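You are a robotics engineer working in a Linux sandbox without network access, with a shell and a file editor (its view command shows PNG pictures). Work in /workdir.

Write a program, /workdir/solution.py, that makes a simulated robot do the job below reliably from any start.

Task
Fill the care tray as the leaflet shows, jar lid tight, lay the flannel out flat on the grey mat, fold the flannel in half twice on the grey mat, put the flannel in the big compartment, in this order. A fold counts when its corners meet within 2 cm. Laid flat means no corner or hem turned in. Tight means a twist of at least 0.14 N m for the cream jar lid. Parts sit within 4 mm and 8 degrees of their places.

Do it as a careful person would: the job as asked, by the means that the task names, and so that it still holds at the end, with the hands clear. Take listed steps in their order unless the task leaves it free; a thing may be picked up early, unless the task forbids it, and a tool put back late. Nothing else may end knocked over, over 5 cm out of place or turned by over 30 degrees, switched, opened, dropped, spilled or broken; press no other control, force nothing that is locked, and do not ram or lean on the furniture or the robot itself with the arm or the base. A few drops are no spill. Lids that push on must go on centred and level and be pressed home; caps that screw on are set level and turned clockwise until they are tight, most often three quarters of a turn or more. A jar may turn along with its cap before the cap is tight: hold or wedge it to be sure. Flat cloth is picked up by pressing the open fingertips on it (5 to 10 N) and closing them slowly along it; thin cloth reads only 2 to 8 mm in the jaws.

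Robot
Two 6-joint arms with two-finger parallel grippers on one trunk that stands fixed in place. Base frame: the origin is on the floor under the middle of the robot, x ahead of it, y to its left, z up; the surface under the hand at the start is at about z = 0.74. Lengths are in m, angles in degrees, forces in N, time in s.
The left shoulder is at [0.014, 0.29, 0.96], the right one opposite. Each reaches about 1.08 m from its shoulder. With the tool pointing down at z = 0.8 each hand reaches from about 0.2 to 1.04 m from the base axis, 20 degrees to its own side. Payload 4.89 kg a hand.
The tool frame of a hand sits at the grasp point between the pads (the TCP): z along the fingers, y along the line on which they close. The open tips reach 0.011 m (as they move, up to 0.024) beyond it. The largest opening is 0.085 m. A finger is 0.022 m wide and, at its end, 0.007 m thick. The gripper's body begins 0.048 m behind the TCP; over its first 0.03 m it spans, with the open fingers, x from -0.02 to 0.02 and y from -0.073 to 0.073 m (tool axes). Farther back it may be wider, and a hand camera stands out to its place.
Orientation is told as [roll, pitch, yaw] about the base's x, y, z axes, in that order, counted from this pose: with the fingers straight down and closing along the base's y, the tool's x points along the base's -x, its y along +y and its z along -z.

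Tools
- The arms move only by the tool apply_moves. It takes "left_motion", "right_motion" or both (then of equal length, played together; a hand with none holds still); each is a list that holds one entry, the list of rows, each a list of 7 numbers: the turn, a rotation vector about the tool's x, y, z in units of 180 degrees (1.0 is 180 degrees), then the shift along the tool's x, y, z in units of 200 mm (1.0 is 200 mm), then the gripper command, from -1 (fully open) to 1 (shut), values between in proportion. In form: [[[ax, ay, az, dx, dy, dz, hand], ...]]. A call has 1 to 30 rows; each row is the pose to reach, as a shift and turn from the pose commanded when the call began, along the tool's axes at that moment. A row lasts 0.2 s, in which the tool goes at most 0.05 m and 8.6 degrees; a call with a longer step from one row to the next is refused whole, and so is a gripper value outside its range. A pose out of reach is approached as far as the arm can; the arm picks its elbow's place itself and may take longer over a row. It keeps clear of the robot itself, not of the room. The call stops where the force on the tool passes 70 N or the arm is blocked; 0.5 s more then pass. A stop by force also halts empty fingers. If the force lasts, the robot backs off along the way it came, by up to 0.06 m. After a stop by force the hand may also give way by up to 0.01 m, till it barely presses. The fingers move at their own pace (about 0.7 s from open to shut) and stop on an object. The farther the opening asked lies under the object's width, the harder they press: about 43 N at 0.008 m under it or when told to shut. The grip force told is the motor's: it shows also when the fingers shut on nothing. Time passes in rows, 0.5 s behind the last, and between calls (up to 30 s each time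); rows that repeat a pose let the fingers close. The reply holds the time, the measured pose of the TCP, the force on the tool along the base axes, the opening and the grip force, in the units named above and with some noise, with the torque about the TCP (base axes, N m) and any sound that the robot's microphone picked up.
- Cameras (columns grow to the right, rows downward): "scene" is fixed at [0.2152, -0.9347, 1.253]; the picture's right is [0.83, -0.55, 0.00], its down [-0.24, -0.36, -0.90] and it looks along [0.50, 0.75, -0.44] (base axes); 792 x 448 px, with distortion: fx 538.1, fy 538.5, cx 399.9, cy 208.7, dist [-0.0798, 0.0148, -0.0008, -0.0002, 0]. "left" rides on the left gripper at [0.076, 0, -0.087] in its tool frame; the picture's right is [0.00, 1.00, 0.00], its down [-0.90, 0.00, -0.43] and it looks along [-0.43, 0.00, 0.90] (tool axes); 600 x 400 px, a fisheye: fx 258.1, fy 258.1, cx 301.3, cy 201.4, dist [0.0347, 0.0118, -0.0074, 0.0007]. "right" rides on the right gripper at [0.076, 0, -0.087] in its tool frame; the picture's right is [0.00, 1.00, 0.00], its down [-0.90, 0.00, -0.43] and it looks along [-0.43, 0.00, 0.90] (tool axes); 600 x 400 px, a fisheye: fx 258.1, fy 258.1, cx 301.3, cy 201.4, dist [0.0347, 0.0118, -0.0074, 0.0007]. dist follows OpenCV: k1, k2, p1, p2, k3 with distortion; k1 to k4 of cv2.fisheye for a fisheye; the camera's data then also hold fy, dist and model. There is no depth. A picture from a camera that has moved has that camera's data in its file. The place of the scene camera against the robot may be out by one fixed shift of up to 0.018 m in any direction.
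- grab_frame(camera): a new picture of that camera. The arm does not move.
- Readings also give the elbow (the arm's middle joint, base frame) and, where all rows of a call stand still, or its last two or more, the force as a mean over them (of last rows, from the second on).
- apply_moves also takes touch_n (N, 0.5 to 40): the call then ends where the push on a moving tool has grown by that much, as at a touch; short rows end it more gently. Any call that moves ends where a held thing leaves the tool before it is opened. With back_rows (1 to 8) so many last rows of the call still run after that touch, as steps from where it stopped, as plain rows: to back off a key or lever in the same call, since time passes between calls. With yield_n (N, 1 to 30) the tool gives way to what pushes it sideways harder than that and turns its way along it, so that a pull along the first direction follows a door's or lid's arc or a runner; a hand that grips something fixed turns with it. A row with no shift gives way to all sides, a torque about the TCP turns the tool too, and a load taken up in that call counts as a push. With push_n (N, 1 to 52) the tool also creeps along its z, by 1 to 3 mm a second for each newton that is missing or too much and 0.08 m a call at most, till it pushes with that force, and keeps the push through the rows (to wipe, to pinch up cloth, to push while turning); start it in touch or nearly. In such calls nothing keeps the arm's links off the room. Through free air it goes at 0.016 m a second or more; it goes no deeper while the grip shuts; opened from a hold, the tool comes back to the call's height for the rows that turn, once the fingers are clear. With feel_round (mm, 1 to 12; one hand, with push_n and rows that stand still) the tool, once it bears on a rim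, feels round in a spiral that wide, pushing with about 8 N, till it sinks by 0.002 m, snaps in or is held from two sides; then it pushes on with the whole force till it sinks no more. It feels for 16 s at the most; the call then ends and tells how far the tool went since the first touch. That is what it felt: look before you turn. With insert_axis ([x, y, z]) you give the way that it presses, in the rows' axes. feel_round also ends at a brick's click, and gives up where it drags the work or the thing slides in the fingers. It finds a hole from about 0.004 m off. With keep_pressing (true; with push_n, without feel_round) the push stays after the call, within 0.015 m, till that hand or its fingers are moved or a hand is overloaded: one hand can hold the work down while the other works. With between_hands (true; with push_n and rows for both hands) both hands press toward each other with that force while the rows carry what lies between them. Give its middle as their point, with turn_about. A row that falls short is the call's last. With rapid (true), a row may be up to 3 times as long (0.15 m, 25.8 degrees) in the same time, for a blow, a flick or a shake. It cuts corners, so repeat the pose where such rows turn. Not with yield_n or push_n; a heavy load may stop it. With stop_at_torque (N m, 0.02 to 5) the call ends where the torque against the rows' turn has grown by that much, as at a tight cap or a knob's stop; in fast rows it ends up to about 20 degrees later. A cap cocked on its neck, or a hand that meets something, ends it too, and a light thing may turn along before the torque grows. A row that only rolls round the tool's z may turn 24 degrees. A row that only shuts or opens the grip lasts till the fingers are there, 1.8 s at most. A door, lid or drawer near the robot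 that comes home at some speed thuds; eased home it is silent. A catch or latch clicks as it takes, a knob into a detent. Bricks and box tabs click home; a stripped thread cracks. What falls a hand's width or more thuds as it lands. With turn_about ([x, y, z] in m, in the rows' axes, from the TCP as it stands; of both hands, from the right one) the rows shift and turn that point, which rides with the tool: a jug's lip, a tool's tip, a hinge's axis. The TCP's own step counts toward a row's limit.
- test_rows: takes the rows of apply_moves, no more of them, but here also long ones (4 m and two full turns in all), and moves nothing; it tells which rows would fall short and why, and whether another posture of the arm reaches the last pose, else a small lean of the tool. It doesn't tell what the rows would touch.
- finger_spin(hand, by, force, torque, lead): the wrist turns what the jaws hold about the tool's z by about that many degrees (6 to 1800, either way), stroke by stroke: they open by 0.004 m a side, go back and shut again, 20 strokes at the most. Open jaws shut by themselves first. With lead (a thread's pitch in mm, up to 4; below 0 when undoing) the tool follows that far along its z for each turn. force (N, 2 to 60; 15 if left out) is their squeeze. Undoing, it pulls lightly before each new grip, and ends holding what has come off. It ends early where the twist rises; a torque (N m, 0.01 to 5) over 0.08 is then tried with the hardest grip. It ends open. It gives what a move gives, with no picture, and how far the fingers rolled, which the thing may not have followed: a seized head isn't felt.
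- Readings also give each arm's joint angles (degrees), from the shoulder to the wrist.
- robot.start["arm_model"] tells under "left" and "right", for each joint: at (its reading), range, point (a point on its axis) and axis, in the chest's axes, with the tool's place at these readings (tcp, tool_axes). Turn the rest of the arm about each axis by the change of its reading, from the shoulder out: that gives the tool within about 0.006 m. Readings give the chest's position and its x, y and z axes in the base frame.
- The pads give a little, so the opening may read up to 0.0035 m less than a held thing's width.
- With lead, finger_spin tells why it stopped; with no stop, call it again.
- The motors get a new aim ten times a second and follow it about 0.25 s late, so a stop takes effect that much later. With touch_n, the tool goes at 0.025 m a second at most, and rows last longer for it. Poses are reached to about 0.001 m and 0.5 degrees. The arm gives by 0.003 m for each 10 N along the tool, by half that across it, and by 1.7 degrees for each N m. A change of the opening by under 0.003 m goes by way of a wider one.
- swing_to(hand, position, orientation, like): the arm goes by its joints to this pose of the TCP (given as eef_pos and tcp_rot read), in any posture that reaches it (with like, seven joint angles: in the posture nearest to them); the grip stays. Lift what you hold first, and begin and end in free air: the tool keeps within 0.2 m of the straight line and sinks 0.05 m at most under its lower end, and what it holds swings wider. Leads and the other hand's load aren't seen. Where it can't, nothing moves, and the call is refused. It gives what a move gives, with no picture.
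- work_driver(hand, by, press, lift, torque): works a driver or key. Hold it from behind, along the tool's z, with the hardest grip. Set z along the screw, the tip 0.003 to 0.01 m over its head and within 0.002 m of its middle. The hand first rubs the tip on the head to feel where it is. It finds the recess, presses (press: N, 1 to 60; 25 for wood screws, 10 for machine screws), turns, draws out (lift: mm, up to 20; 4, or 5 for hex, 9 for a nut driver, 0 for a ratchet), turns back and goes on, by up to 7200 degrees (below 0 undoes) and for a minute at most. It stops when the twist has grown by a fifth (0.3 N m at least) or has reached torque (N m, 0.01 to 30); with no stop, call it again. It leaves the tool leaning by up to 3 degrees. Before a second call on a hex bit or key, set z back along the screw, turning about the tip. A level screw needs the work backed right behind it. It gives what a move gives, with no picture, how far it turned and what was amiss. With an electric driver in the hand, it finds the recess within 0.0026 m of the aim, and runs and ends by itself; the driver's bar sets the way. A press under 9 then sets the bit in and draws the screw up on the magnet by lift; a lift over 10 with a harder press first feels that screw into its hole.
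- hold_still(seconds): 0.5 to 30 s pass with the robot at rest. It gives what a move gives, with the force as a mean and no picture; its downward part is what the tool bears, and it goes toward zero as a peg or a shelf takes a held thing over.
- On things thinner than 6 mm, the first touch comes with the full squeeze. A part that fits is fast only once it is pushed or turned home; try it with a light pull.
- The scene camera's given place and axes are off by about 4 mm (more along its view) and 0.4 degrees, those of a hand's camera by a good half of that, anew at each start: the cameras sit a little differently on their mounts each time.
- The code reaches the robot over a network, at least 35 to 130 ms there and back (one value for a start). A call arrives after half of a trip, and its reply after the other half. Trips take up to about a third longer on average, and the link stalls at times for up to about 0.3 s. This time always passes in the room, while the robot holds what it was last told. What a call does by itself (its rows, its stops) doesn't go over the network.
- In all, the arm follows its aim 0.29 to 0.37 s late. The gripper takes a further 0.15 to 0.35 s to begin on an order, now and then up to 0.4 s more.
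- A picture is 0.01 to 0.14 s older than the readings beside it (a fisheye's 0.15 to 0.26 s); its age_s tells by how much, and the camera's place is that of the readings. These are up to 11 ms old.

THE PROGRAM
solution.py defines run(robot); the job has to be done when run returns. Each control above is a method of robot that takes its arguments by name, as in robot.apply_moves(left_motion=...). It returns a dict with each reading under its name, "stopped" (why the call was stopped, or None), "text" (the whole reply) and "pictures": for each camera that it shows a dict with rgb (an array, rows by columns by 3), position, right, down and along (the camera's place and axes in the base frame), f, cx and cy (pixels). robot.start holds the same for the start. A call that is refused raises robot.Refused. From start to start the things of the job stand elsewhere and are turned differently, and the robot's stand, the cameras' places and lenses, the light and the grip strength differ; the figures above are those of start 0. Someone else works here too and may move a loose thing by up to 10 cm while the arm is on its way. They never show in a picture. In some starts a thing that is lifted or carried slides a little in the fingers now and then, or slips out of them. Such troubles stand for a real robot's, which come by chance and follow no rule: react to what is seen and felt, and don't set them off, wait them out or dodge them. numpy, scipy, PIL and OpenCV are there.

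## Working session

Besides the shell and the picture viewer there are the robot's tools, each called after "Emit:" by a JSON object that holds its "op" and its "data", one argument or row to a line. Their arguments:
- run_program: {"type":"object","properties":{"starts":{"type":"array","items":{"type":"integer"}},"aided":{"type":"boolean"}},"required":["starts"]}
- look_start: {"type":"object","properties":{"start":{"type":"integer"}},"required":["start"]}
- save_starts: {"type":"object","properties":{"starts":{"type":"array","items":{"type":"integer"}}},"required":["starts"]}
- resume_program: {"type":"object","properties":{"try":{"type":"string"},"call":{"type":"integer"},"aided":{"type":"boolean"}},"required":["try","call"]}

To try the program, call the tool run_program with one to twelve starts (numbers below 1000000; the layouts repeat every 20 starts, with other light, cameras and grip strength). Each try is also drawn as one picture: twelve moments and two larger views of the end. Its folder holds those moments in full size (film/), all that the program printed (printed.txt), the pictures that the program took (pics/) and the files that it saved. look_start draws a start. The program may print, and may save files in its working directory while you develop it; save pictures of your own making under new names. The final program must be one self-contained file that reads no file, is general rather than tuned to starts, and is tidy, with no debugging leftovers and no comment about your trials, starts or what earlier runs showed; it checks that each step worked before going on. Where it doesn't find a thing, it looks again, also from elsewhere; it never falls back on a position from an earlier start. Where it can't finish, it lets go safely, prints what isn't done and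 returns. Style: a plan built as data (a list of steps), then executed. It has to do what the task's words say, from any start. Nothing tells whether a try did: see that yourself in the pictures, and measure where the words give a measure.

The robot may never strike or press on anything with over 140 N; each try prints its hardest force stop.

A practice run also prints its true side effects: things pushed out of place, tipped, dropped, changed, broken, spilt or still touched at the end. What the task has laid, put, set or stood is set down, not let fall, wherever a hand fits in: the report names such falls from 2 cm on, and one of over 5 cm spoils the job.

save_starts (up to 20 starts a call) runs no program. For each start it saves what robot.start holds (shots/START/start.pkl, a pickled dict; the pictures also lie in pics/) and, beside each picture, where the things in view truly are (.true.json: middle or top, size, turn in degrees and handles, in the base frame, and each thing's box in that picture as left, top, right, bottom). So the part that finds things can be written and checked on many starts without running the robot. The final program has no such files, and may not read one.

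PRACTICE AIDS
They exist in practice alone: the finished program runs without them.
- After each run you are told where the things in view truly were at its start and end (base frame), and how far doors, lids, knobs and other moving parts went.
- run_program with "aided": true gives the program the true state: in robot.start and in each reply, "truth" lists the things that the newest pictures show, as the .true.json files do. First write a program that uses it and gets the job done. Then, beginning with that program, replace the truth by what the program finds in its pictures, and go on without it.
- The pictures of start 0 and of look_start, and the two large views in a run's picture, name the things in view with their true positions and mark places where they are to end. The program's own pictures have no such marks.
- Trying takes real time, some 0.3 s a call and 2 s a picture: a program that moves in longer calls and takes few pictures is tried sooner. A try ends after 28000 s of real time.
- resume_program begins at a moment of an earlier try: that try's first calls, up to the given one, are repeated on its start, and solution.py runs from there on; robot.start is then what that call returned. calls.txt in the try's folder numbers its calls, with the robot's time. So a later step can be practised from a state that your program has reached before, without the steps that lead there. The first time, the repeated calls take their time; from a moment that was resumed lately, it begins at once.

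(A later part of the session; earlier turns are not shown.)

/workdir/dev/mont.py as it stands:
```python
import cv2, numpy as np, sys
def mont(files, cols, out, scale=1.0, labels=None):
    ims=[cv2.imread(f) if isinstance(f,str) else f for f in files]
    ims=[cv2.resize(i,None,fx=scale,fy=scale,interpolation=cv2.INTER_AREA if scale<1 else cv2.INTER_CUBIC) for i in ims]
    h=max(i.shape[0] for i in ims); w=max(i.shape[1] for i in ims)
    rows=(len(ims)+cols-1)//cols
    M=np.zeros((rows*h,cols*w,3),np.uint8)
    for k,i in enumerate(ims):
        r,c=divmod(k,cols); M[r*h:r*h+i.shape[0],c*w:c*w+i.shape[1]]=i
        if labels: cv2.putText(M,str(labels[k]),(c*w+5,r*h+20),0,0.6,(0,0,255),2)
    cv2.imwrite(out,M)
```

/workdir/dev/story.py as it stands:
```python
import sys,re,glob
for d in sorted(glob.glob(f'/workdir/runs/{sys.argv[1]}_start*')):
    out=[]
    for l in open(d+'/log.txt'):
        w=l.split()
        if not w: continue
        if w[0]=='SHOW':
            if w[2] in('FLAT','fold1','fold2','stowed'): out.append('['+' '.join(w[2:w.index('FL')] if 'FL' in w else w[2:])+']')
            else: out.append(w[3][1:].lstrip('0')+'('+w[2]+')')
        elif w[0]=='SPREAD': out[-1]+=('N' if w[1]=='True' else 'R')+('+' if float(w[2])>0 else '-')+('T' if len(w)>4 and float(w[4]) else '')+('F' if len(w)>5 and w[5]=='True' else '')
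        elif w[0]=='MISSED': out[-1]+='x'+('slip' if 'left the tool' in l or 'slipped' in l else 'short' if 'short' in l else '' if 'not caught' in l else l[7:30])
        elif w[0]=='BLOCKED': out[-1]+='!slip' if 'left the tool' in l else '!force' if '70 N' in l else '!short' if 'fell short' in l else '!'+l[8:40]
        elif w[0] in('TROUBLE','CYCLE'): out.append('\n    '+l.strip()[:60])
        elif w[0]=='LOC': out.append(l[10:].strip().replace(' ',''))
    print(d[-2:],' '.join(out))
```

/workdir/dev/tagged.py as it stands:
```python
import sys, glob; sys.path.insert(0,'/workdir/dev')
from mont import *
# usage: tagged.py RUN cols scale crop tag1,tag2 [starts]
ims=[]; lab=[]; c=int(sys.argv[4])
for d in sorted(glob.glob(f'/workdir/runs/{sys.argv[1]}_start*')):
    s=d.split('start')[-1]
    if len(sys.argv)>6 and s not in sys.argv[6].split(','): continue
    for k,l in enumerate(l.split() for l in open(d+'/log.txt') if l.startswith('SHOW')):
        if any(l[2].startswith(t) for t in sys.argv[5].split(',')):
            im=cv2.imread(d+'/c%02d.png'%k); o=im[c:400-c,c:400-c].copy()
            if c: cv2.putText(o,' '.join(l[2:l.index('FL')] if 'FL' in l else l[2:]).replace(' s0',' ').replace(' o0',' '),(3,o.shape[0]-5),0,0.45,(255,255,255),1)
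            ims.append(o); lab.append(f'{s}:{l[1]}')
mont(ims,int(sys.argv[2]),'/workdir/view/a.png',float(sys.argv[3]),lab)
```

Emit:
{"op": "run_program", "data": {
  "starts": [101,102,103,104,105,106,107,108,110,114,117,119],
  "aided": true
}}

```text
start 101: the program ran to its end; ended at 412 s after 163 calls; force stops 0; side effects: none; picture: runs/034_start101/film.png
truly, at the start (base frame, m): care tray middle [0.606, -0.196, 0.756], turned -88.0 degrees; black polish tin middle [0.585, -0.341, 0.751], turned -90.0 degrees; brown polish tin middle [0.746, -0.432, 0.751], turned 10.0 degrees; suede block middle [0.607, -0.442, 0.753], turned -165.0 degrees; horsehair brush middle [0.704, -0.35, 0.756], turned -16.0 degrees; shoe cream jar middle [0.825, -0.324, 0.762], turned 128.0 degrees; cream jar lid middle [0.521, -0.509, 0.747], turned -135.0 degrees; flannel middle [0.676, 0.332, 0.758], its own corners [[0.576, 0.344, 0.741], [0.675, 0.302, 0.741], [0.76, 0.264, 0.744], [0.683, 0.407, 0.741]], 25% lying open; grey mat top [0.678, 0.095, 0.742], turned -90.0 degrees; big compartment top [0.534, -0.199, 0.746], turned -88.0 degrees; heel trim middle [0.651, -0.603, 0.756], turned -90.0 degrees; heel lift middle [0.735, -0.603, 0.752], turned -90.0 degrees; heel tip middle [0.819, -0.603, 0.758], turned -90.0 degrees; heel block middle [0.567, -0.603, 0.754], turned -90.0 degrees; leaflet middle [0.947, 0.12, 0.873], turned -90.0 degrees; steel shank middle [0.618, -0.681, 0.772], turned -90.0 degrees
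truly, at the end (base frame, m): care tray middle [0.606, -0.196, 0.756], turned -88.0 degrees; black polish tin middle [0.585, -0.341, 0.751], turned -90.0 degrees; brown polish tin middle [0.746, -0.432, 0.751], turned 10.0 degrees; suede block middle [0.607, -0.442, 0.753], turned -165.0 degrees; horsehair brush middle [0.704, -0.35, 0.756], turned -16.0 degrees; shoe cream jar middle [0.825, -0.324, 0.762], turned 128.0 degrees; cream jar lid middle [0.521, -0.509, 0.747], turned -135.0 degrees; flannel middle [0.522, 0.095, 0.751], its own corners [[0.476, 0.268, 0.744], [0.616, 0.095, 0.748], [0.546, 0.054, 0.745], [0.48, 0.031, 0.742]], 42% lying open; grey mat top [0.678, 0.095, 0.742], turned -90.0 degrees; big compartment top [0.534, -0.199, 0.746], turned -88.0 degrees; right blue pump middle [0.629, 0.637, 0.781], turned -180.0 degrees; heel block middle [0.567, -0.603, 0.754], turned -90.0 degrees; left blue pump middle [0.718, 0.637, 0.781], turned -180.0 degrees; heel trim middle [0.651, -0.603, 0.756], turned -90.0 degrees; steel shank middle [0.618, -0.681, 0.772], turned -90.0 degrees; pulp toe form middle [0.806, 0.616, 0.755], turned -180.0 degrees

start 102: the program ran to its end; ended at 448 s after 182 calls; force stops 0; side effects: none; picture: runs/034_start102/film.png
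truly, at the start (base frame, m): care tray middle [0.617, -0.1, 0.758], turned 161.0 degrees; black polish tin middle [0.573, -0.376, 0.751], turned 146.0 degrees; brown polish tin middle [0.845, -0.252, 0.751], turned 104.0 degrees; suede block middle [0.763, -0.36, 0.753], turned 151.0 degrees; horsehair brush middle [0.439, -0.371, 0.756], turned 132.0 degrees; shoe cream jar middle [0.775, -0.455, 0.762], turned -128.0 degrees; cream jar lid middle [0.693, -0.52, 0.747], turned 81.0 degrees; flannel middle [0.685, 0.362, 0.759], its own corners [[0.592, 0.398, 0.741], [0.68, 0.335, 0.741], [0.771, 0.292, 0.741], [0.693, 0.435, 0.741]], 23% lying open; grey mat top [0.678, 0.095, 0.742], turned -90.0 degrees; big compartment top [0.64, -0.032, 0.748], turned 161.0 degrees; heel trim middle [0.651, -0.603, 0.756], turned -90.0 degrees; heel lift middle [0.735, -0.603, 0.752], turned -90.0 degrees; heel block middle [0.567, -0.603, 0.754], turned -90.0 degrees
truly, at the end (base frame, m): care tray middle [0.611, -0.284, 0.756], turned 160.0 degrees; black polish tin middle [0.553, -0.47, 0.751], turned 112.0 degrees; brown polish tin middle [0.845, -0.252, 0.751], turned 104.0 degrees; suede block middle [0.763, -0.36, 0.753], turned 151.0 degrees; horsehair brush middle [0.43, -0.382, 0.756], turned 118.0 degrees; shoe cream jar middle [0.775, -0.455, 0.762], turned -128.0 degrees; cream jar lid middle [0.693, -0.52, 0.747], turned 81.0 degrees; flannel middle [0.688, 0.072, 0.752], its own corners [[0.699, 0.158, 0.775], [0.782, 0.082, 0.743], [0.725, 0.096, 0.743], [0.683, 0.158, 0.768]], 30% lying open; grey mat top [0.678, 0.095, 0.742], turned -90.0 degrees; big compartment top [0.636, -0.216, 0.746], turned 160.0 degrees; right blue pump middle [0.629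, 0.637, 0.781], turned -180.0 degrees; heel block middle [0.567, -0.603, 0.754], turned -90.0 degrees; left blue pump middle [0.718, 0.637, 0.781], turned -180.0 degrees; heel trim middle [0.651, -0.603, 0.756], turned -90.0 degrees; steel shank middle [0.618, -0.681, 0.772], turned -90.0 degrees; pulp toe form middle [0.806, 0.616, 0.755], turned -180.0 degrees

start 103: the program ran to its end; ended at 426 s after 173 calls; force stops 0; side effects: none; picture: runs/034_start103/film.png
truly, at the start (base frame, m): care tray middle [0.682, -0.304, 0.756], turned -89.0 degrees; black polish tin middle [0.433, -0.412, 0.751], turned 48.0 degrees; brown polish tin middle [0.594, -0.578, 0.751], turned -95.0 degrees; suede block middle [0.701, -0.591, 0.753], turned 53.0 degrees; horsehair brush middle [0.735, -0.507, 0.756], turned -15.0 degrees; shoe cream jar middle [0.985, -0.354, 0.762], turned 102.0 degrees; cream jar lid middle [0.845, -0.573, 0.747], turned -156.0 degrees; flannel middle [0.737, 0.224, 0.757], its own corners [[0.638, 0.228, 0.744], [0.723, 0.189, 0.741], [0.832, 0.16, 0.743], [0.72, 0.274, 0.741]], 25% lying open; grey mat top [0.728, -0.005, 0.742], turned -90.0 degrees; big compartment top [0.61, -0.305, 0.746], turned -89.0 degrees; heel block middle [0.617, -0.703, 0.754], turned -90.0 degrees; heel trim middle [0.701, -0.703, 0.756], turned -90.0 degrees
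truly, at the end (base frame, m): care tray middle [0.682, -0.304, 0.756], turned -89.0 degrees; black polish tin middle [0.433, -0.412, 0.751], turned 48.0 degrees; brown polish tin middle [0.594, -0.578, 0.751], turned -95.0 degrees; suede block middle [0.701, -0.591, 0.753], turned 53.0 degrees; horsehair brush middle [0.735, -0.507, 0.756], turned -15.0 degrees; shoe cream jar middle [0.985, -0.354, 0.762], turned 102.0 degrees; cream jar lid middle [0.845, -0.573, 0.747], turned -156.0 degrees; flannel middle [0.682, 0.029, 0.745], its own corners [[0.658, -0.149, 0.746], [0.867, 0.011, 0.743], [0.675, 0.19, 0.741], [0.521, 0.037, 0.741]], 94% lying open; grey mat top [0.728, -0.005, 0.742], turned -90.0 degrees; big compartment top [0.61, -0.305, 0.746], turned -89.0 degrees; right blue pump middle [0.679, 0.537, 0.781], turned -180.0 degrees; heel block middle [0.617, -0.703, 0.754], turned -90.0 degrees; left blue pump middle [0.768, 0.537, 0.781], turned -180.0 degrees; heel trim middle [0.701, -0.703, 0.756], turned -90.0 degrees; steel shank middle [0.668, -0.781, 0.772], turned -90.0 degrees

start 104: the program ran to its end; ended at 425 s after 171 calls; force stops 0; side effects: none; picture: runs/034_start104/film.png
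truly, at the start (base frame, m): care tray middle [0.743, -0.176, 0.756], turned -90.0 degrees; black polish tin middle [0.415, -0.23, 0.751], turned -91.0 degrees; brown polish tin middle [0.913, -0.408, 0.751], turned -96.0 degrees; suede block middle [0.819, -0.429, 0.753], turned -97.0 degrees; horsehair brush middle [0.484, -0.439, 0.756], turned -147.0 degrees; shoe cream jar middle [0.661, -0.383, 0.762], turned 11.0 degrees; cream jar lid middle [0.861, -0.339, 0.747], turned -174.0 degrees; flannel middle [0.73, 0.397, 0.753], its own corners [[0.619, 0.367, 0.747], [0.734, 0.355, 0.741], [0.838, 0.38, 0.741], [0.737, 0.518, 0.741]], 30% lying open; grey mat top [0.728, 0.145, 0.742], turned -90.0 degrees; big compartment top [0.671, -0.177, 0.746], turned -90.0 degrees; heel block middle [0.617, -0.553, 0.754], turned -90.0 degrees; leaflet middle [0.99, 0.155, 0.873], turned -89.0 degrees; steel shank middle [0.667, -0.631, 0.772], turned -90.0 degrees; heel trim middle [0.701, -0.553, 0.756], turned -90.0 degrees
truly, at the end (base frame, m): care tray middle [0.743, -0.176, 0.756], turned -90.0 degrees; black polish tin middle [0.415, -0.23, 0.751], turned -91.0 degrees; brown polish tin middle [0.913, -0.408, 0.751], turned -96.0 degrees; suede block middle [0.819, -0.429, 0.753], turned -97.0 degrees; horsehair brush middle [0.484, -0.439, 0.756], turned -147.0 degrees; shoe cream jar middle [0.661, -0.383, 0.762], turned 11.0 degrees; cream jar lid middle [0.861, -0.339, 0.747], turned -174.0 degrees; flannel middle [0.706, 0.145, 0.744], its own corners [[0.827, 0.04, 0.743], [0.587, 0.032, 0.757], [0.574, 0.277, 0.743], [0.838, 0.273, 0.745]], 96% lying open; grey mat top [0.728, 0.145, 0.742], turned -90.0 degrees; big compartment top [0.671,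 -0.177, 0.746], turned -90.0 degrees; right blue pump middle [0.679, 0.686, 0.781], turned 180.0 degrees; heel block middle [0.617, -0.553, 0.754], turned -90.0 degrees; left blue pump middle [0.768, 0.686, 0.781], turned 180.0 degrees; heel trim middle [0.701, -0.553, 0.756], turned -90.0 degrees; steel shank middle [0.667, -0.631, 0.772], turned -90.0 degrees

start 105: the program ran to its end; ended at 452 s after 184 calls; force stops 0; side effects: none; picture: runs/034_start105/film.png
truly, at the start (base frame, m): care tray middle [0.674, -0.254, 0.756], turned -99.0 degrees; black polish tin middle [0.961, -0.513, 0.751], turned -45.0 degrees; brown polish tin middle [0.74, -0.529, 0.751], turned -77.0 degrees; suede block middle [0.894, -0.427, 0.753], turned -27.0 degrees; horsehair brush middle [0.758, -0.426, 0.756], turned -171.0 degrees; shoe cream jar middle [0.956, -0.366, 0.762], turned -9.0 degrees; cream jar lid middle [0.631, -0.463, 0.747], turned -158.0 degrees; flannel middle [0.797, 0.316, 0.754], its own corners [[0.697, 0.268, 0.741], [0.805, 0.264, 0.741], [0.912, 0.301, 0.741], [0.788, 0.404, 0.743]], 33% lying open; grey mat top [0.778, 0.045, 0.742], turned -90.0 degrees; big compartment top [0.603, -0.242, 0.746], turned -99.0 degrees
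truly, at the end (base frame, m): care tray middle [0.674, -0.254, 0.756], turned -99.0 degrees; black polish tin middle [0.961, -0.513, 0.751], turned -45.0 degrees; brown polish tin middle [0.74, -0.529, 0.751], turned -77.0 degrees; suede block middle [0.894, -0.427, 0.753], turned -27.0 degrees; horsehair brush middle [0.758, -0.426, 0.756], turned -171.0 degrees; shoe cream jar middle [0.956, -0.366, 0.762], turned -9.0 degrees; cream jar lid middle [0.631, -0.463, 0.747], turned -158.0 degrees; flannel middle [0.754, 0.047, 0.744], its own corners [[0.883, 0.18, 0.743], [0.883, -0.063, 0.743], [0.63, -0.071, 0.743], [0.641, 0.163, 0.748]], 94% lying open; grey mat top [0.778, 0.045, 0.742], turned -90.0 degrees; big compartment top [0.603, -0.242, 0.746], turned -99.0 degrees; right blue pump middle [0.729, 0.586, 0.781], turned 180.0 degrees; heel block middle [0.667, -0.653, 0.754], turned -90.0 degrees; left blue pump middle [0.818, 0.586, 0.781], turned 180.0 degrees; heel trim middle [0.751, -0.653, 0.756], turned -90.0 degrees

start 106: the program ran to its end; ended at 406 s after 158 calls; force stops 0; side effects: none; picture: runs/034_start106/film.png
truly, at the start (base frame, m): care tray middle [0.648, -0.305, 0.756], turned -90.0 degrees; black polish tin middle [0.65, -0.553, 0.751], turned -160.0 degrees; brown polish tin middle [0.491, -0.607, 0.751], turned 75.0 degrees; suede block middle [0.509, -0.496, 0.753], turned 22.0 degrees; horsehair brush middle [0.621, -0.475, 0.756], turned 12.0 degrees; shoe cream jar middle [0.887, -0.401, 0.762], turned 19.0 degrees; cream jar lid middle [0.359, -0.337, 0.747], turned 45.0 degrees; flannel middle [0.586, 0.249, 0.756], its own corners [[0.46, 0.221, 0.741], [0.575, 0.203, 0.741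], [0.696, 0.224, 0.741], [0.538, 0.331, 0.741]], 33% lying open; grey mat top [0.628, -0.005, 0.742], turned -90.0 degrees; big compartment top [0.576, -0.305, 0.746], turned -90.0 degrees; leaflet middle [0.897, 0.02, 0.873], turned -90.0 degrees; heel trim middle [0.601, -0.703, 0.756], turned -90.0 degrees; heel lift middle [0.685, -0.703, 0.752], turned -90.0 degrees; heel block middle [0.517, -0.703, 0.754], turned -90.0 degrees; heel tip middle [0.769, -0.703, 0.758], turned -90.0 degrees
truly, at the end (base frame, m): care tray middle [0.648, -0.305, 0.756], turned -90.0 degrees; black polish tin middle [0.65, -0.553, 0.751], turned -160.0 degrees; brown polish tin middle [0.491, -0.607, 0.751], turned 75.0 degrees; suede block middle [0.509, -0.496, 0.753], turned 22.0 degrees; horsehair brush middle [0.621, -0.475, 0.756], turned 12.0 degrees; shoe cream jar middle [0.887, -0.401, 0.762], turned 19.0 degrees; cream jar lid middle [0.359, -0.337, 0.747], turned 45.0 degrees; flannel middle [0.581, -0.277, 0.759], its own corners [[0.508, -0.252, 0.747], [0.522, -0.226, 0.747], [0.579, -0.177, 0.748], [0.597, -0.182, 0.782]], 29% lying open; grey mat top [0.628, -0.005, 0.742], turned -90.0 degrees; big compartment top [0.576, -0.305, 0.746], turned -90.0 degrees; right blue pump middle [0.579, 0.537, 0.781], turned -180.0 degrees; left blue pump middle [0.668, 0.537, 0.781], turned -180.0 degrees; pulp toe form middle [0.756, 0.516, 0.755], turned -180.0 degrees; drying sachet middle [0.756, 0.425, 0.748], turned -90.0 degrees; pulp toe form middle [0.756, 0.616, 0.755], turned -180.0 degrees; shoe stick middle [0.822, 0.515, 0.759], turned -180.0 degrees

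start 107: the program ran to its end; ended at 416 s after 174 calls; force stops 0; side effects: none; picture: runs/034_start107/film.png
truly, at the start (base frame, m): care tray middle [0.727, -0.146, 0.757], turned 92.0 degrees; black polish tin middle [0.62, -0.344, 0.751], turned -111.0 degrees; brown polish tin middle [0.7, -0.468, 0.751], turned 133.0 degrees; suede block middle [0.858, -0.414, 0.753], turned 148.0 degrees; horsehair brush middle [0.727, -0.334, 0.756], turned -111.0 degrees; shoe cream jar middle [0.792, -0.475, 0.762], turned -89.0 degrees; cream jar lid middle [0.984, -0.24, 0.747], turned 120.0 degrees; flannel middle [0.827, 0.333, 0.757], its own corners [[0.725, 0.353, 0.742], [0.824, 0.304, 0.741], [0.917, 0.271, 0.741], [0.828, 0.426, 0.744]], 24% lying open; grey mat top [0.778, 0.095, 0.742], turned -90.0 degrees; big compartment top [0.799, -0.144, 0.747], turned 92.0 degrees; heel block middle [0.667, -0.603, 0.754], turned -90.0 degrees
truly, at the end (base frame, m): care tray middle [0.673, -0.181, 0.756], turned 91.0 degrees; black polish tin middle [0.62, -0.344, 0.751], turned -111.0 degrees; brown polish tin middle [0.7, -0.468, 0.751], turned 133.0 degrees; suede block middle [0.858, -0.414, 0.753], turned 148.0 degrees; horsehair brush middle [0.727, -0.334, 0.756], turned -111.0 degrees; shoe cream jar middle [0.792, -0.475, 0.762], turned -89.0 degrees; cream jar lid middle [0.984, -0.24, 0.747], turned 120.0 degrees; flannel middle [0.774, 0.155, 0.744], its own corners [[0.9, 0.017, 0.744], [0.911, 0.276, 0.75], [0.652, 0.277, 0.743], [0.644, 0.039, 0.76]], 96% lying open; grey mat top [0.778, 0.095, 0.742], turned -90.0 degrees; big compartment top [0.745, -0.18, 0.746], turned 91.0 degrees; right blue pump middle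 [0.729, 0.636, 0.781], turned 180.0 degrees; heel block middle [0.667, -0.603, 0.754], turned -90.0 degrees; heel trim middle [0.751, -0.603, 0.756], turned -90.0 degrees; left blue pump middle [0.818, 0.636, 0.781], turned 180.0 degrees

start 108: the program ran to its end; ended at 314 s after 126 calls; force stops 0; side effects: none; picture: runs/034_start108/film.png
truly, at the start (base frame, m): care tray middle [0.648, -0.155, 0.756], turned -90.0 degrees; black polish tin middle [0.351, -0.261, 0.751], turned 175.0 degrees; brown polish tin middle [0.476, -0.451, 0.751], turned 13.0 degrees; suede block middle [0.907, -0.282, 0.753], turned -49.0 degrees; horsehair brush middle [0.481, -0.357, 0.756], turned -178.0 degrees; shoe cream jar middle [0.652, -0.329, 0.762], turned 5.0 degrees; cream jar lid middle [0.625, -0.42, 0.747], turned 41.0 degrees; flannel middle [0.603, 0.386, 0.759], its own corners [[0.502, 0.413, 0.741], [0.597, 0.354, 0.741], [0.683, 0.308, 0.743], [0.634, 0.463, 0.741]], 26% lying open; grey mat top [0.628, 0.145, 0.742], turned -90.0 degrees; big compartment top [0.576, -0.155, 0.746], turned -90.0 degrees; heel trim middle [0.601, -0.553, 0.756], turned -90.0 degrees; leaflet middle [0.897, 0.17, 0.873], turned -90.0 degrees; heel block middle [0.517, -0.553, 0.754], turned -90.0 degrees; heel lift middle [0.685, -0.553, 0.752], turned -90.0 degrees; heel tip middle [0.769, -0.553, 0.758], turned -90.0 degrees; steel shank middle [0.568, -0.631, 0.772], turned -90.0 degrees
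truly, at the end (base frame, m): care tray middle [0.648, -0.155, 0.756], turned -90.0 degrees; black polish tin middle [0.351, -0.261, 0.751], turned 175.0 degrees; brown polish tin middle [0.476, -0.451, 0.751], turned 13.0 degrees; suede block middle [0.907, -0.282, 0.753], turned -49.0 degrees; horsehair brush middle [0.481, -0.357, 0.756], turned -178.0 degrees; shoe cream jar middle [0.652, -0.329, 0.762], turned 5.0 degrees; cream jar lid middle [0.625, -0.42, 0.747], turned 41.0 degrees; flannel middle [0.636, 0.122, 0.755], its own corners [[0.637, 0.208, 0.764], [0.683, 0.114, 0.743], [0.695, 0.17, 0.743], [0.653, 0.211, 0.754]], 28% lying open; grey mat top [0.628, 0.145, 0.742], turned -90.0 degrees; big compartment top [0.576, -0.155, 0.746], turned -90.0 degrees; right blue pump middle [0.579, 0.687, 0.781], turned -180.0 degrees; left blue pump middle [0.668, 0.687, 0.781], turned -180.0 degrees; heel block middle [0.517, -0.553, 0.754], turned -90.0 degrees; heel trim middle [0.601, -0.553, 0.756], turned -90.0 degrees; pulp toe form middle [0.756, 0.666, 0.755], turned -180.0 degrees; drying sachet middle [0.756, 0.575, 0.748], turned -90.0 degrees

start 110: the program ran to its end; ended at 261 s after 99 calls; force stops 0; side effects: none; picture: runs/034_start110/film.png
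truly, at the start (base frame, m): care tray middle [0.682, -0.25, 0.756], turned -91.0 degrees; black polish tin middle [0.652, -0.459, 0.751], turned -117.0 degrees; brown polish tin middle [0.691, -0.559, 0.751], turned 166.0 degrees; suede block middle [0.899, -0.513, 0.753], turned -180.0 degrees; horsehair brush middle [0.393, -0.384, 0.756], turned 15.0 degrees; shoe cream jar middle [0.831, -0.396, 0.762], turned -109.0 degrees; cream jar lid middle [0.777, -0.489, 0.747], turned -97.0 degrees; flannel middle [0.735, 0.324, 0.756], its own corners [[0.634, 0.346, 0.744], [0.722, 0.29, 0.741], [0.829, 0.266, 0.741], [0.744, 0.394, 0.741]], 27% lying open; grey mat top [0.728, 0.045, 0.742], turned -90.0 degrees; big compartment top [0.61, -0.249, 0.746], turned -91.0 degrees; heel block middle [0.617, -0.653, 0.754], turned -90.0 degrees
truly, at the end (base frame, m): care tray middle [0.682, -0.25, 0.756], turned -91.0 degrees; black polish tin middle [0.652, -0.459, 0.751], turned -117.0 degrees; brown polish tin middle [0.691, -0.559, 0.751], turned 166.0 degrees; suede block middle [0.899, -0.513, 0.753], turned -180.0 degrees; horsehair brush middle [0.393, -0.384, 0.756], turned 15.0 degrees; shoe cream jar middle [0.831, -0.396, 0.762], turned -109.0 degrees; cream jar lid middle [0.777, -0.489, 0.747], turned -97.0 degrees; flannel middle [0.739, 0.018, 0.751], its own corners [[0.76, 0.108, 0.743], [0.793, 0.009, 0.743], [0.801, 0.073, 0.743], [0.758, 0.109, 0.75]], 31% lying open; grey mat top [0.728, 0.045, 0.742], turned -90.0 degrees; big compartment top [0.61, -0.249, 0.746], turned -91.0 degrees; right blue pump middle [0.679, 0.587, 0.781], turned -180.0 degrees; heel block middle [0.617, -0.653, 0.754], turned -90.0 degrees; left blue pump middle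 [0.768, 0.587, 0.781], turned -180.0 degrees; heel trim middle [0.701, -0.653, 0.756], turned -90.0 degrees; steel shank middle [0.668, -0.731, 0.772], turned -90.0 degrees

start 114: the program ran to its end; ended at 245 s after 96 calls; force stops 0; side effects: none; picture: runs/034_start114/film.png
truly, at the start (base frame, m): care tray middle [0.73, -0.163, 0.756], turned -90.0 degrees; black polish tin middle [0.513, -0.265, 0.751], turned -98.0 degrees; brown polish tin middle [0.512, -0.367, 0.751], turned -177.0 degrees; suede block middle [0.683, -0.38, 0.753], turned 38.0 degrees; horsehair brush middle [0.782, -0.412, 0.756], turned 45.0 degrees; shoe cream jar middle [0.606, -0.4, 0.762], turned 75.0 degrees; cream jar lid middle [0.875, -0.317, 0.747], turned -125.0 degrees; flannel middle [0.715, 0.414, 0.756], its own corners [[0.634, 0.448, 0.749], [0.708, 0.386, 0.741], [0.797, 0.343, 0.741], [0.729, 0.5, 0.741]], 24% lying open; grey mat top [0.728, 0.145, 0.742], turned -90.0 degrees; big compartment top [0.658, -0.163, 0.746], turned -90.0 degrees; heel block middle [0.617, -0.553, 0.754], turned -90.0 degrees; heel trim middle [0.701, -0.553, 0.756], turned -90.0 degrees; heel lift middle [0.785, -0.553, 0.752], turned -90.0 degrees
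truly, at the end (base frame, m): care tray middle [0.73, -0.163, 0.756], turned -90.0 degrees; black polish tin middle [0.513, -0.265, 0.751], turned -98.0 degrees; brown polish tin middle [0.512, -0.367, 0.751], turned -177.0 degrees; suede block middle [0.683, -0.38, 0.753], turned 38.0 degrees; horsehair brush middle [0.782, -0.412, 0.756], turned 45.0 degrees; shoe cream jar middle [0.606, -0.4, 0.762], turned 75.0 degrees; cream jar lid middle [0.875, -0.317, 0.747], turned -125.0 degrees; flannel middle [0.72, 0.146, 0.746], its own corners [[0.578, 0.158, 0.748], [0.59, 0.14, 0.749], [0.828, 0.243, 0.746], [0.821, 0.244, 0.749]], 48% lying open; grey mat top [0.728, 0.145, 0.742], turned -90.0 degrees; big compartment top [0.658, -0.163, 0.746], turned -90.0 degrees; right blue pump middle [0.679, 0.686, 0.781], turned 180.0 degrees; heel block middle [0.617, -0.553, 0.754], turned -90.0 degrees; left blue pump middle [0.768, 0.686, 0.781], turned 180.0 degrees; heel trim middle [0.701, -0.553, 0.756], turned -90.0 degrees; steel shank middle [0.667, -0.631, 0.772], turned -90.0 degrees

start 117: the program ran to its end; ended at 452 s after 181 calls; force stops 0; side effects: none; picture: runs/034_start117/film.png
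truly, at the start (base frame, m): care tray middle [0.701, 0.006, 0.758], turned 175.0 degrees; black polish tin middle [0.612, -0.349, 0.751], turned -10.0 degrees; brown polish tin middle [0.807, -0.255, 0.751], turned 176.0 degrees; suede block middle [0.765, -0.329, 0.753], turned 70.0 degrees; horsehair brush middle [0.593, -0.244, 0.756], turned -5.0 degrees; shoe cream jar middle [0.893, -0.307, 0.762], turned -48.0 degrees; cream jar lid middle [0.511, -0.347, 0.747], turned 59.0 degrees; flannel middle [0.65, 0.443, 0.754], its own corners [[0.525, 0.414, 0.742], [0.632, 0.402, 0.741], [0.764, 0.395, 0.741], [0.617, 0.529, 0.743]], 33% lying open; grey mat top [0.678, 0.195, 0.742], turned -90.0 degrees; big compartment top [0.707, 0.078, 0.749], turned 175.0 degrees; leaflet middle [0.946, 0.214, 0.873], turned -88.0 degrees
truly, at the end (base frame, m): care tray middle [0.697, -0.17, 0.756], turned 174.0 degrees; black polish tin middle [0.609, -0.391, 0.752], turned -15.0 degrees; brown polish tin middle [0.811, -0.256, 0.752], turned -180.0 degrees; suede block middle [0.763, -0.357, 0.753], turned 84.0 degrees; horsehair brush middle [0.592, -0.345, 0.756], turned -6.0 degrees; shoe cream jar middle [0.893, -0.307, 0.762], turned -48.0 degrees; cream jar lid middle [0.511, -0.347, 0.747], turned 59.0 degrees; flannel middle [0.709, -0.095, 0.751], its own corners [[0.651, -0.029, 0.747], [0.659, -0.02, 0.755], [0.663, -0.052, 0.761], [0.661, -0.03, 0.763]], 26% lying open; grey mat top [0.678, 0.195, 0.742], turned -90.0 degrees; big compartment top [0.704, -0.099, 0.746], turned 174.0 degrees; right blue pump middle [0.629, 0.736, 0.781], turned 180.0 degrees; left blue pump middle [0.718, 0.736, 0.781], turned 180.0 degrees; leaflet middle [0.946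, 0.214, 0.873], turned -88.0 degrees; pulp toe form middle [0.806, 0.716, 0.755], turned -180.0 degrees; drying sachet middle [0.806, 0.625, 0.748], turned -90.0 degrees; heel lift middle [0.735, -0.503, 0.752], turned -90.0 degrees

start 119: the program ran to its end; ended at 424 s after 170 calls; force stops 0; side effects: none; picture: runs/034_start119/film.png
truly, at the start (base frame, m): care tray middle [0.648, -0.22, 0.756], turned -84.0 degrees; black polish tin middle [0.695, -0.469, 0.751], turned -169.0 degrees; brown polish tin middle [0.421, -0.46, 0.751], turned -69.0 degrees; suede block middle [0.526, -0.427, 0.753], turned 24.0 degrees; horsehair brush middle [0.658, -0.374, 0.756], turned -9.0 degrees; shoe cream jar middle [0.979, -0.403, 0.762], turned 26.0 degrees; cream jar lid middle [0.909, -0.298, 0.747], turned 6.0 degrees; flannel middle [0.725, 0.369, 0.761], its own corners [[0.63, 0.385, 0.742], [0.717, 0.334, 0.741], [0.833, 0.337, 0.741], [0.717, 0.443, 0.741]], 24% lying open; grey mat top [0.678, 0.095, 0.742], turned -90.0 degrees; big compartment top [0.577, -0.227, 0.746], turned -84.0 degrees; heel block middle [0.567, -0.603, 0.754], turned -90.0 degrees; heel trim middle [0.651, -0.603, 0.756], turned -90.0 degrees
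truly, at the end (base frame, m): care tray middle [0.648, -0.22, 0.756], turned -84.0 degrees; black polish tin middle [0.695, -0.469, 0.751], turned -169.0 degrees; brown polish tin middle [0.421, -0.46, 0.751], turned -69.0 degrees; suede block middle [0.526, -0.427, 0.753], turned 24.0 degrees; horsehair brush middle [0.658, -0.374, 0.756], turned -9.0 degrees; shoe cream jar middle [0.979, -0.403, 0.762], turned 26.0 degrees; cream jar lid middle [0.909, -0.298, 0.747], turned 6.0 degrees; flannel middle [0.582, -0.186, 0.759], its own corners [[0.492, -0.181, 0.747], [0.664, -0.094, 0.741], [0.581, -0.074, 0.743], [0.5, -0.182, 0.749]], 36% lying open; grey mat top [0.678, 0.095, 0.742], turned -90.0 degrees; big compartment top [0.577, -0.227, 0.746], turned -84.0 degrees; right blue pump middle [0.629, 0.637, 0.781], turned -180.0 degrees; left blue pump middle [0.718, 0.637, 0.781], turned -180.0 degrees; heel trim middle [0.651, -0.603, 0.756], turned -90.0 degrees; heel block middle [0.567, -0.603, 0.754], turned -90.0 degrees; pulp toe form middle [0.806, 0.616, 0.755], turned -180.0 degrees; drying sachet middle [0.806, 0.525, 0.748], turned -90.0 degrees
```

```bash
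cd /workdir && python3 dev/story.py 034 && python3 dev/tagged.py 034 6 1 70 FLAT,fold,stowed 108,110,114,106,117,119,102
```

```text
01 
    CYCLE True .26(inf) .41(4.4)R+ .91(1.4)N- .96(3.5)N+ 1.00(iron10,3,1,10) 1.03(iron2,4,3,10) 1.03(iron2,3,3,10) 1.02(0.7)N+F .88(1.7)xslip .41(5.6)R- .46(3.4)x .45(6.5)x 
    TROUBLE the flannel does not lie flat
02 
    CYCLE False .23(inf)xslip .22(inf) .45(3.8)R+ .62(1.3)N- 1.04(iron1,5,7,3) .88(0.5)N- 1.03(iron2,10,12,0) 1.03(iron4,11,7,0) 1.03(iron4,9,4,0) 1.03(1.0)N+ [FLAT s1.04 o0.98] [[132,0,4],[131,-2,-3],[-134,1,-3],[-129,2,2]][268.0,133.0] [fold1 s0.53 o0.50 gap 7 7] [[3,41,18],[21,-70,-14],[-15,-23,-14],[-9,51,11]][139.0,164.0] [fold2 s0.33 o0.30 gap 127] 
    TROUBLE the second fold is not neat
03 
    CYCLE True .25(inf)x .25(inf)x .26(inf) .36(4.5)R+ .65(4.5)R- .93(2.2)N+ 1.00(iron7,19,2,8) .98(iron4,7,3,6) .97(iron4,2,1,5) .96(iron3,2,1,4) .97(1.8)N- .90(1.7)N+T 
    TROUBLE the flannel does not lie flat
04 
    CYCLE True .32(5.2)R- .96(3.6)N+ .96(0.7)N- 1.01(iron10,5,6,3) 1.02(iron8,2,1,3) 1.02(3.2)N-F .87(0.7)N+ 1.01(iron15,7,10,3) 1.02(iron13,2,13,3) 1.02(1.9)N- .99(2.4)N+ 
    TROUBLE the flannel does not lie flat
05 
    CYCLE False .34(15.3) .39(3.9)R+ .68(3.5)R+ .93(2.4)xslip 1.00(iron8,5,9,10) 1.02(iron14,0,6,1) 1.02(1.2)N- 1.01(2.8)N-F .89(3.0)N+ .99(iron3,21,3,4) 1.00(iron3,10,3,5) .98(0.7)N- 
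    TROUBLE the flannel does not lie flat
06 
    CYCLE True .34(inf) .38(5.1)R- .65(2.3)R+ 1.00(2.4)N- 1.00(iron18,1,6,3) 1.00(iron17,2,3,3) 1.00(0.6)N+ 1.03(iron10,4,2,2) [FLAT s1.03 o0.97] [[131,3,-4],[-124,-4,13],[-136,1,-2],[129,0,-5]][269.0,133.0] [fold1 s0.54 o0.51 gap 3 19] [[4,-7,9],[-17,4,-7],[3,11,-7],[10,-8,5]][139.0,141.0] [fold2 s0.29 o0.27 gap 31] [[-49,36,-9],[-21,27,-9],[36,-22,-8],[34,-41,26]][122.0,192.0] [stowed s0.34 o0.29 gap 118]
07 
    CYCLE True .25(inf) .35(2.5)R- .59(1.0)N+ 1.03(iron4,10,7,3) .96(3.8)x .93(5.5)N+ 1.03(iron4,7,8,3) 1.03(0.9)N+F .87(1.7)xslip .35(inf) .48(2.6)R- .64(3.5)R+ 
    TROUBLE the flannel does not lie flat
08 
    CYCLE False .27(inf) .58(4.5)N+ .99(iron4,5,16,19) 1.00(iron2,0,12,3) .98(0.3)N- 1.03(iron0,2,3,7) [FLAT s1.04 o0.97] [[-132,6,-7],[-126,5,-12],[130,-17,6],[128,6,11]][269.0,132.0] [fold1 s0.53 o0.50 gap 8 23] [[-22,38,13],[1,-64,-8],[26,-12,-8],[-6,38,3]][144.0,145.0] [fold2 s0.30 o0.28 gap 106] 
    TROUBLE the second fold is not neat
10 
    CYCLE True .28(inf) .42(4.2)R- .65(1.7)N+ 1.02(iron4,8,1,3) [FLAT s1.02 o0.97] [[-136,0,0],[-130,-1,-2],[136,1,-1],[130,0,4]][265.0,132.0] [fold1 s0.52 o0.50 gap 6 7] [[-20,32,-2],[20,-64,-2],[23,0,-2],[-22,33,5]][167.0,139.0] [fold2 s0.34 o0.31 gap 106] 
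    TROUBLE the second fold is not neat
14 
    CYCLE False .25(inf) .47(1.7)R+ .98(0.4)N- 1.04(iron2,3,7,9) [FLAT s1.04 o0.99] [[-134,7,2],[-130,-15,3],[134,1,-3],[130,7,-3]][271.0,133.0] [fold1 s0.54 o0.51 gap 7 22] 
    TROUBLE the flannel was not caught
17 
    CYCLE False .35(inf) .41(2.1)R+ .80(1.9)N- 1.02(iron3,20,7,5) 1.01(iron5,17,0,1) 1.02(1.0)N+ .98(iron5,12,9,1) 1.02(iron2,4,13,2) [FLAT s1.01 o0.96] [[-123,5,-2],[-123,5,-5],[111,-9,6],[136,-1,2]][269.0,133.0] [fold1 s0.54 o0.50 gap 3 26] [[6,3,-10],[3,3,-6],[-13,-6,7],[4,0,8]][136.0,134.0] [fold2 s0.27 o0.25 gap 27] [[2,8,-9],[13,2,-1],[-18,-8,5],[3,-2,7]][139.0,142.0] [stowed s0.30 o0.26 gap 32]
19 
    CYCLE True .25(inf) .47(2.2)R+ .71(0.7)N- 1.00(iron10,11,4,3) 1.00(iron2,9,6,5) 1.01(iron5,9,2,0) 1.01(iron0,8,5,1) 1.01(0.9)N+ [FLAT s1.03 o0.99] [[-133,0,6],[-130,-2,-3],[135,0,-3],[128,1,-1]][266.0,133.0] [fold1 s0.53 o0.50 gap 7 9] [[2,0,-2],[9,-2,-2],[-3,5,1],[-8,-3,4]][134.0,135.0] [fold2 s0.27 o0.26 gap 17] [[-73,38,2],[82,-76,-4],[62,7,-2],[-71,31,4]][212.0,130.0] [stowed s0.41 o0.36 gap 192]
```

View /workdir/view/a.png

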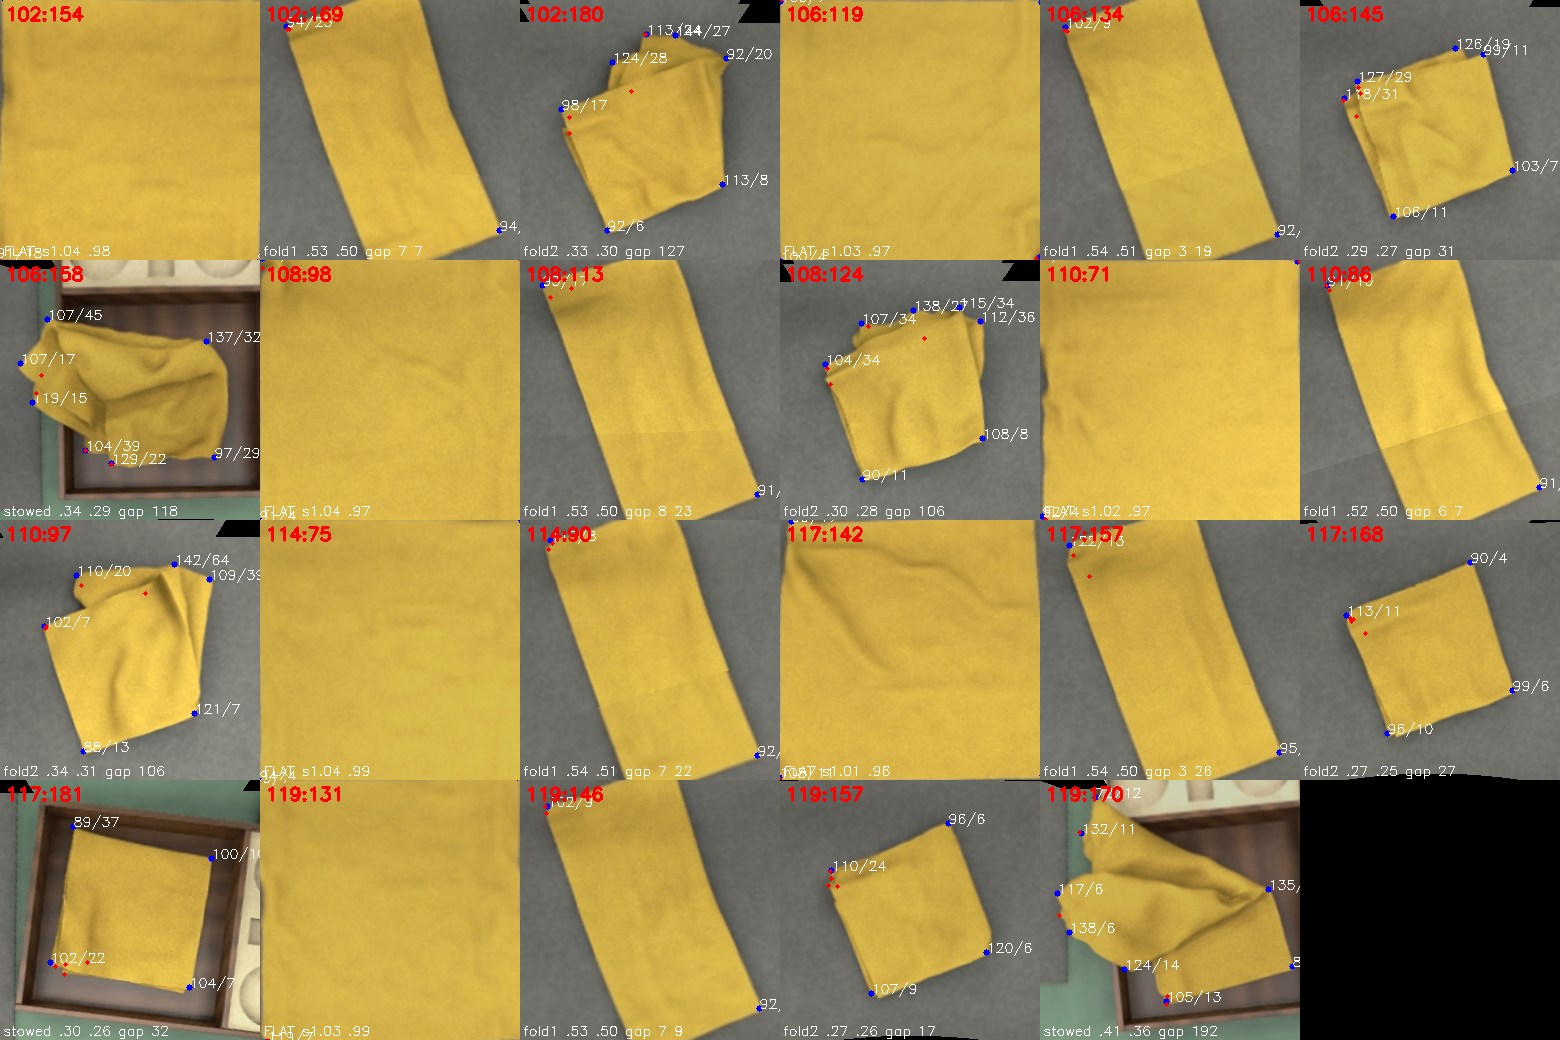

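```bash
cd /workdir && ls runs/032_start81 | grep -v "^p[0-9]\|^c[0-9]"; for d in runs/032_start8[1268] runs/034_start1{02,08,10,14,06,17,19}; do echo $d $(grep -A1 "^SHOW.*fold1" $d/log.txt | head -0); awk '/^SHOW.*fold1/{f=1;n=0} f&&/^#/{n++; if(n==3||n==4) print} /^HANG/{if(f){print; exit}}' $d/log.txt | cut -c1-200; done
```

```text
calls.txt
film
film.png
log.txt
pics
printed.txt
solution.py
runs/032_start81
#119 apply t=303  l [0.6451, 0.1602, 0.7722] [0.0, -0.1, -69.9] F[-0.2, -0.1, 0.8] w0.0345 r [0.6899, 0.0397, 0.7698] [0.2, -15.0, 110.2] F[0.6, 0.8, 0.0] w0.0340
#120 apply t=310 {'push_n': 8} l [0.6476, 0.1581, 0.7689] [0.0, -17.9, -70.5] F[0.0, 0.1, 1.4] w0.0038 r [0.691, 0.0441, 0.7695] [-0.6, -14.9, 110.1] F[-0.4, -0.1, 2.1] w0.0024 stopped in row 24 (left
HANG 0.0019 0.0027
runs/032_start82
#90 apply t=215  l [0.6437, 0.1598, 0.7713] [0.1, 0.2, -70.3] F[-0.6, 0.7, -0.5] w0.0342 r [0.6836, 0.0444, 0.7707] [0.2, -14.9, 109.4] F[0.7, -0.6, -0.3] w0.0339
#91 apply t=224 {'push_n': 8} l [0.6445, 0.157, 0.7691] [0.2, -18.1, -70.4] F[0.9, 0.1, 3.1] w0.0027 r [0.6847, 0.0451, 0.7692] [-0.8, -15.3, 109.9] F[0.1, -0.4, 10.2] w0.0029
HANG 0.0027 0.0029
runs/032_start86
#106 apply t=259  l [0.5946, 0.0565, 0.7713] [0.1, 0.1, -69.2] F[-0.3, 0.8, -0.2] w0.0337 r [0.6384, -0.059, 0.7707] [-0.1, -14.7, 110.5] F[0.4, 1.0, -0.5] w0.0342
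#107 apply t=267 {'push_n': 8} l [0.5961, 0.0548, 0.7689] [0.3, -18.2, -69.9] F[0.5, 0.7, 8.5] w0.0032 r [0.6385, -0.0578, 0.7692] [-0.2, -15.2, 110.3] F[0.9, 1.3, 8.8] w0.0034
HANG 0.0026 0.0034
runs/032_start88
#131 apply t=335  l [0.5973, 0.2137, 0.771] [0.2, 0.2, -70.7] F[-0.1, -0.4, 0.3] w0.0342 r [0.6358, 0.0949, 0.7699] [0.1, -15.2, 108.8] F[0.3, 0.8, -0.3] w0.0344
#132 apply t=343 {'push_n': 8} l [0.5982, 0.211, 0.7689] [0.1, -18.3, -71.3] F[-0.2, 1.9, 9.1] w0.0026 r [0.6375, 0.0967, 0.7718] [-0.2, -15.2, 109.4] F[-4.1, 1.1, 9.3] w0.0040
HANG 0.0026 0.0024
runs/034_start102
#172 apply t=411  l [0.6414, 0.1606, 0.7708] [-0.1, -0.1, -69.8] F[-0.1, 0.9, -0.4] w0.0342 r [0.6866, 0.0466, 0.7695] [-0.1, -15.0, 110.7] F[0.0, -0.2, 0.2] w0.0344
#173 apply t=424 {'push_n': 8} l [0.6428, 0.161, 0.7682] [0.4, -17.6, -69.9] F[-1.6, 0.4, 9.7] w0.0014 r [0.6857, 0.0487, 0.7693] [-0.2, -14.9, 109.9] F[1.3, -0.4, 8.9] w0.0025
HANG 0.0014 0.002
runs/034_start108
#116 apply t=283  l [0.5989, 0.2077, 0.7713] [0.2, -0.2, -70.4] F[-0.3, 0.0, -1.2] w0.0341 r [0.6383, 0.0923, 0.7693] [0.1, -14.8, 109.5] F[-0.1, 0.2, 0.1] w0.0344
#117 apply t=290 {'push_n': 8} l [0.5992, 0.2082, 0.7682] [0.0, -17.9, -70.6] F[0.4, 2.5, 8.0] w0.0014 r [0.6397, 0.0935, 0.7693] [-0.2, -15.0, 109.4] F[0.8, 0.4, 8.0] w0.0022
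HANG 0.0014 0.0022
runs/034_start110
#89 apply t=223  l [0.6926, 0.1119, 0.7709] [0.2, 0.0, -70.1] F[0.4, -0.9, -0.4] w0.0345 r [0.7333, -0.0015, 0.7692] [0.1, -15.2, 110.0] F[1.2, -0.1, 0.9] w0.0345
#90 apply t=235 {'push_n': 8} l [0.693, 0.1108, 0.7682] [-0.1, -17.7, -69.9] F[-2.1, 1.5, 8.1] w0.0015 r [0.7337, -0.0005, 0.7696] [-0.2, -15.1, 110.2] F[-2.1, -0.7, 9.2] w0.0070
HANG 0.0015 0.0047
runs/034_start114
#93 apply t=226  l [0.6994, 0.2129, 0.7719] [-0.2, 0.0, -70.8] F[0.0, 0.1, 0.7] w0.0343 r [0.739, 0.0943, 0.77] [0.2, -14.9, 109.4] F[-0.3, -0.6, 0.1] w0.0341
#94 apply t=239 {'push_n': 8} l [0.6977, 0.2108, 0.768] [0.5, -17.8, -70.8] F[-4.2, 1.9, 6.8] w0.0000 r [0.7396, 0.0955, 0.7693] [-0.5, -14.8, 109.4] F[0.9, -1.4, 8.6] w0.0025
runs/034_start106
#137 apply t=340  l [0.5974, 0.0591, 0.7709] [0.1, 0.3, -70.0] F[0.0, 0.6, -0.5] w0.0339 r [0.6404, -0.0595, 0.7706] [-0.1, -14.6, 110.1] F[-0.9, -0.2, 0.0] w0.0339
#138 apply t=352 {'push_n': 8} l [0.5981, 0.0578, 0.7692] [0.0, -18.5, -70.1] F[-1.6, -0.1, 9.5] w0.0044 r [0.6416, -0.0578, 0.7694] [-0.7, -15.0, 109.8] F[2.6, 0.0, 6.8] w0.0019
HANG 0.0035 0.0019
runs/034_start117
#160 apply t=388  l [0.6458, 0.2613, 0.7715] [-0.1, -0.3, -69.8] F[-0.2, -0.5, 0.1] w0.0341 r [0.6893, 0.1433, 0.7699] [-0.1, -15.0, 110.0] F[0.9, 0.3, 0.3] w0.0340
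#161 apply t=401 {'push_n': 8} l [0.6464, 0.2596, 0.769] [0.1, -17.9, -69.4] F[-1.1, -1.0, 6.4] w0.0048 r [0.6892, 0.1448, 0.7692] [-0.3, -14.8, 110.5] F[-0.2, -3.3, 9.4] w0.0026
HANG 0.0043 0.0026
runs/034_start119
#149 apply t=361  l [0.644, 0.1616, 0.7722] [0.1, -0.3, -69.5] F[-1.2, -0.4, 0.5] w0.0338 r [0.6871, 0.0458, 0.7716] [-0.1, -14.8, 110.2] F[-0.8, 0.1, -0.4] w0.0338
#150 apply t=372 {'push_n': 8} l [0.6455, 0.1591, 0.7687] [0.2, -17.9, -69.7] F[0.4, 1.3, 8.8] w0.0025 r [0.6877, 0.0456, 0.7694] [-0.4, -15.1, 110.8] F[1.4, -1.0, 7.9] w0.0019
HANG 0.0025 0.0019
```

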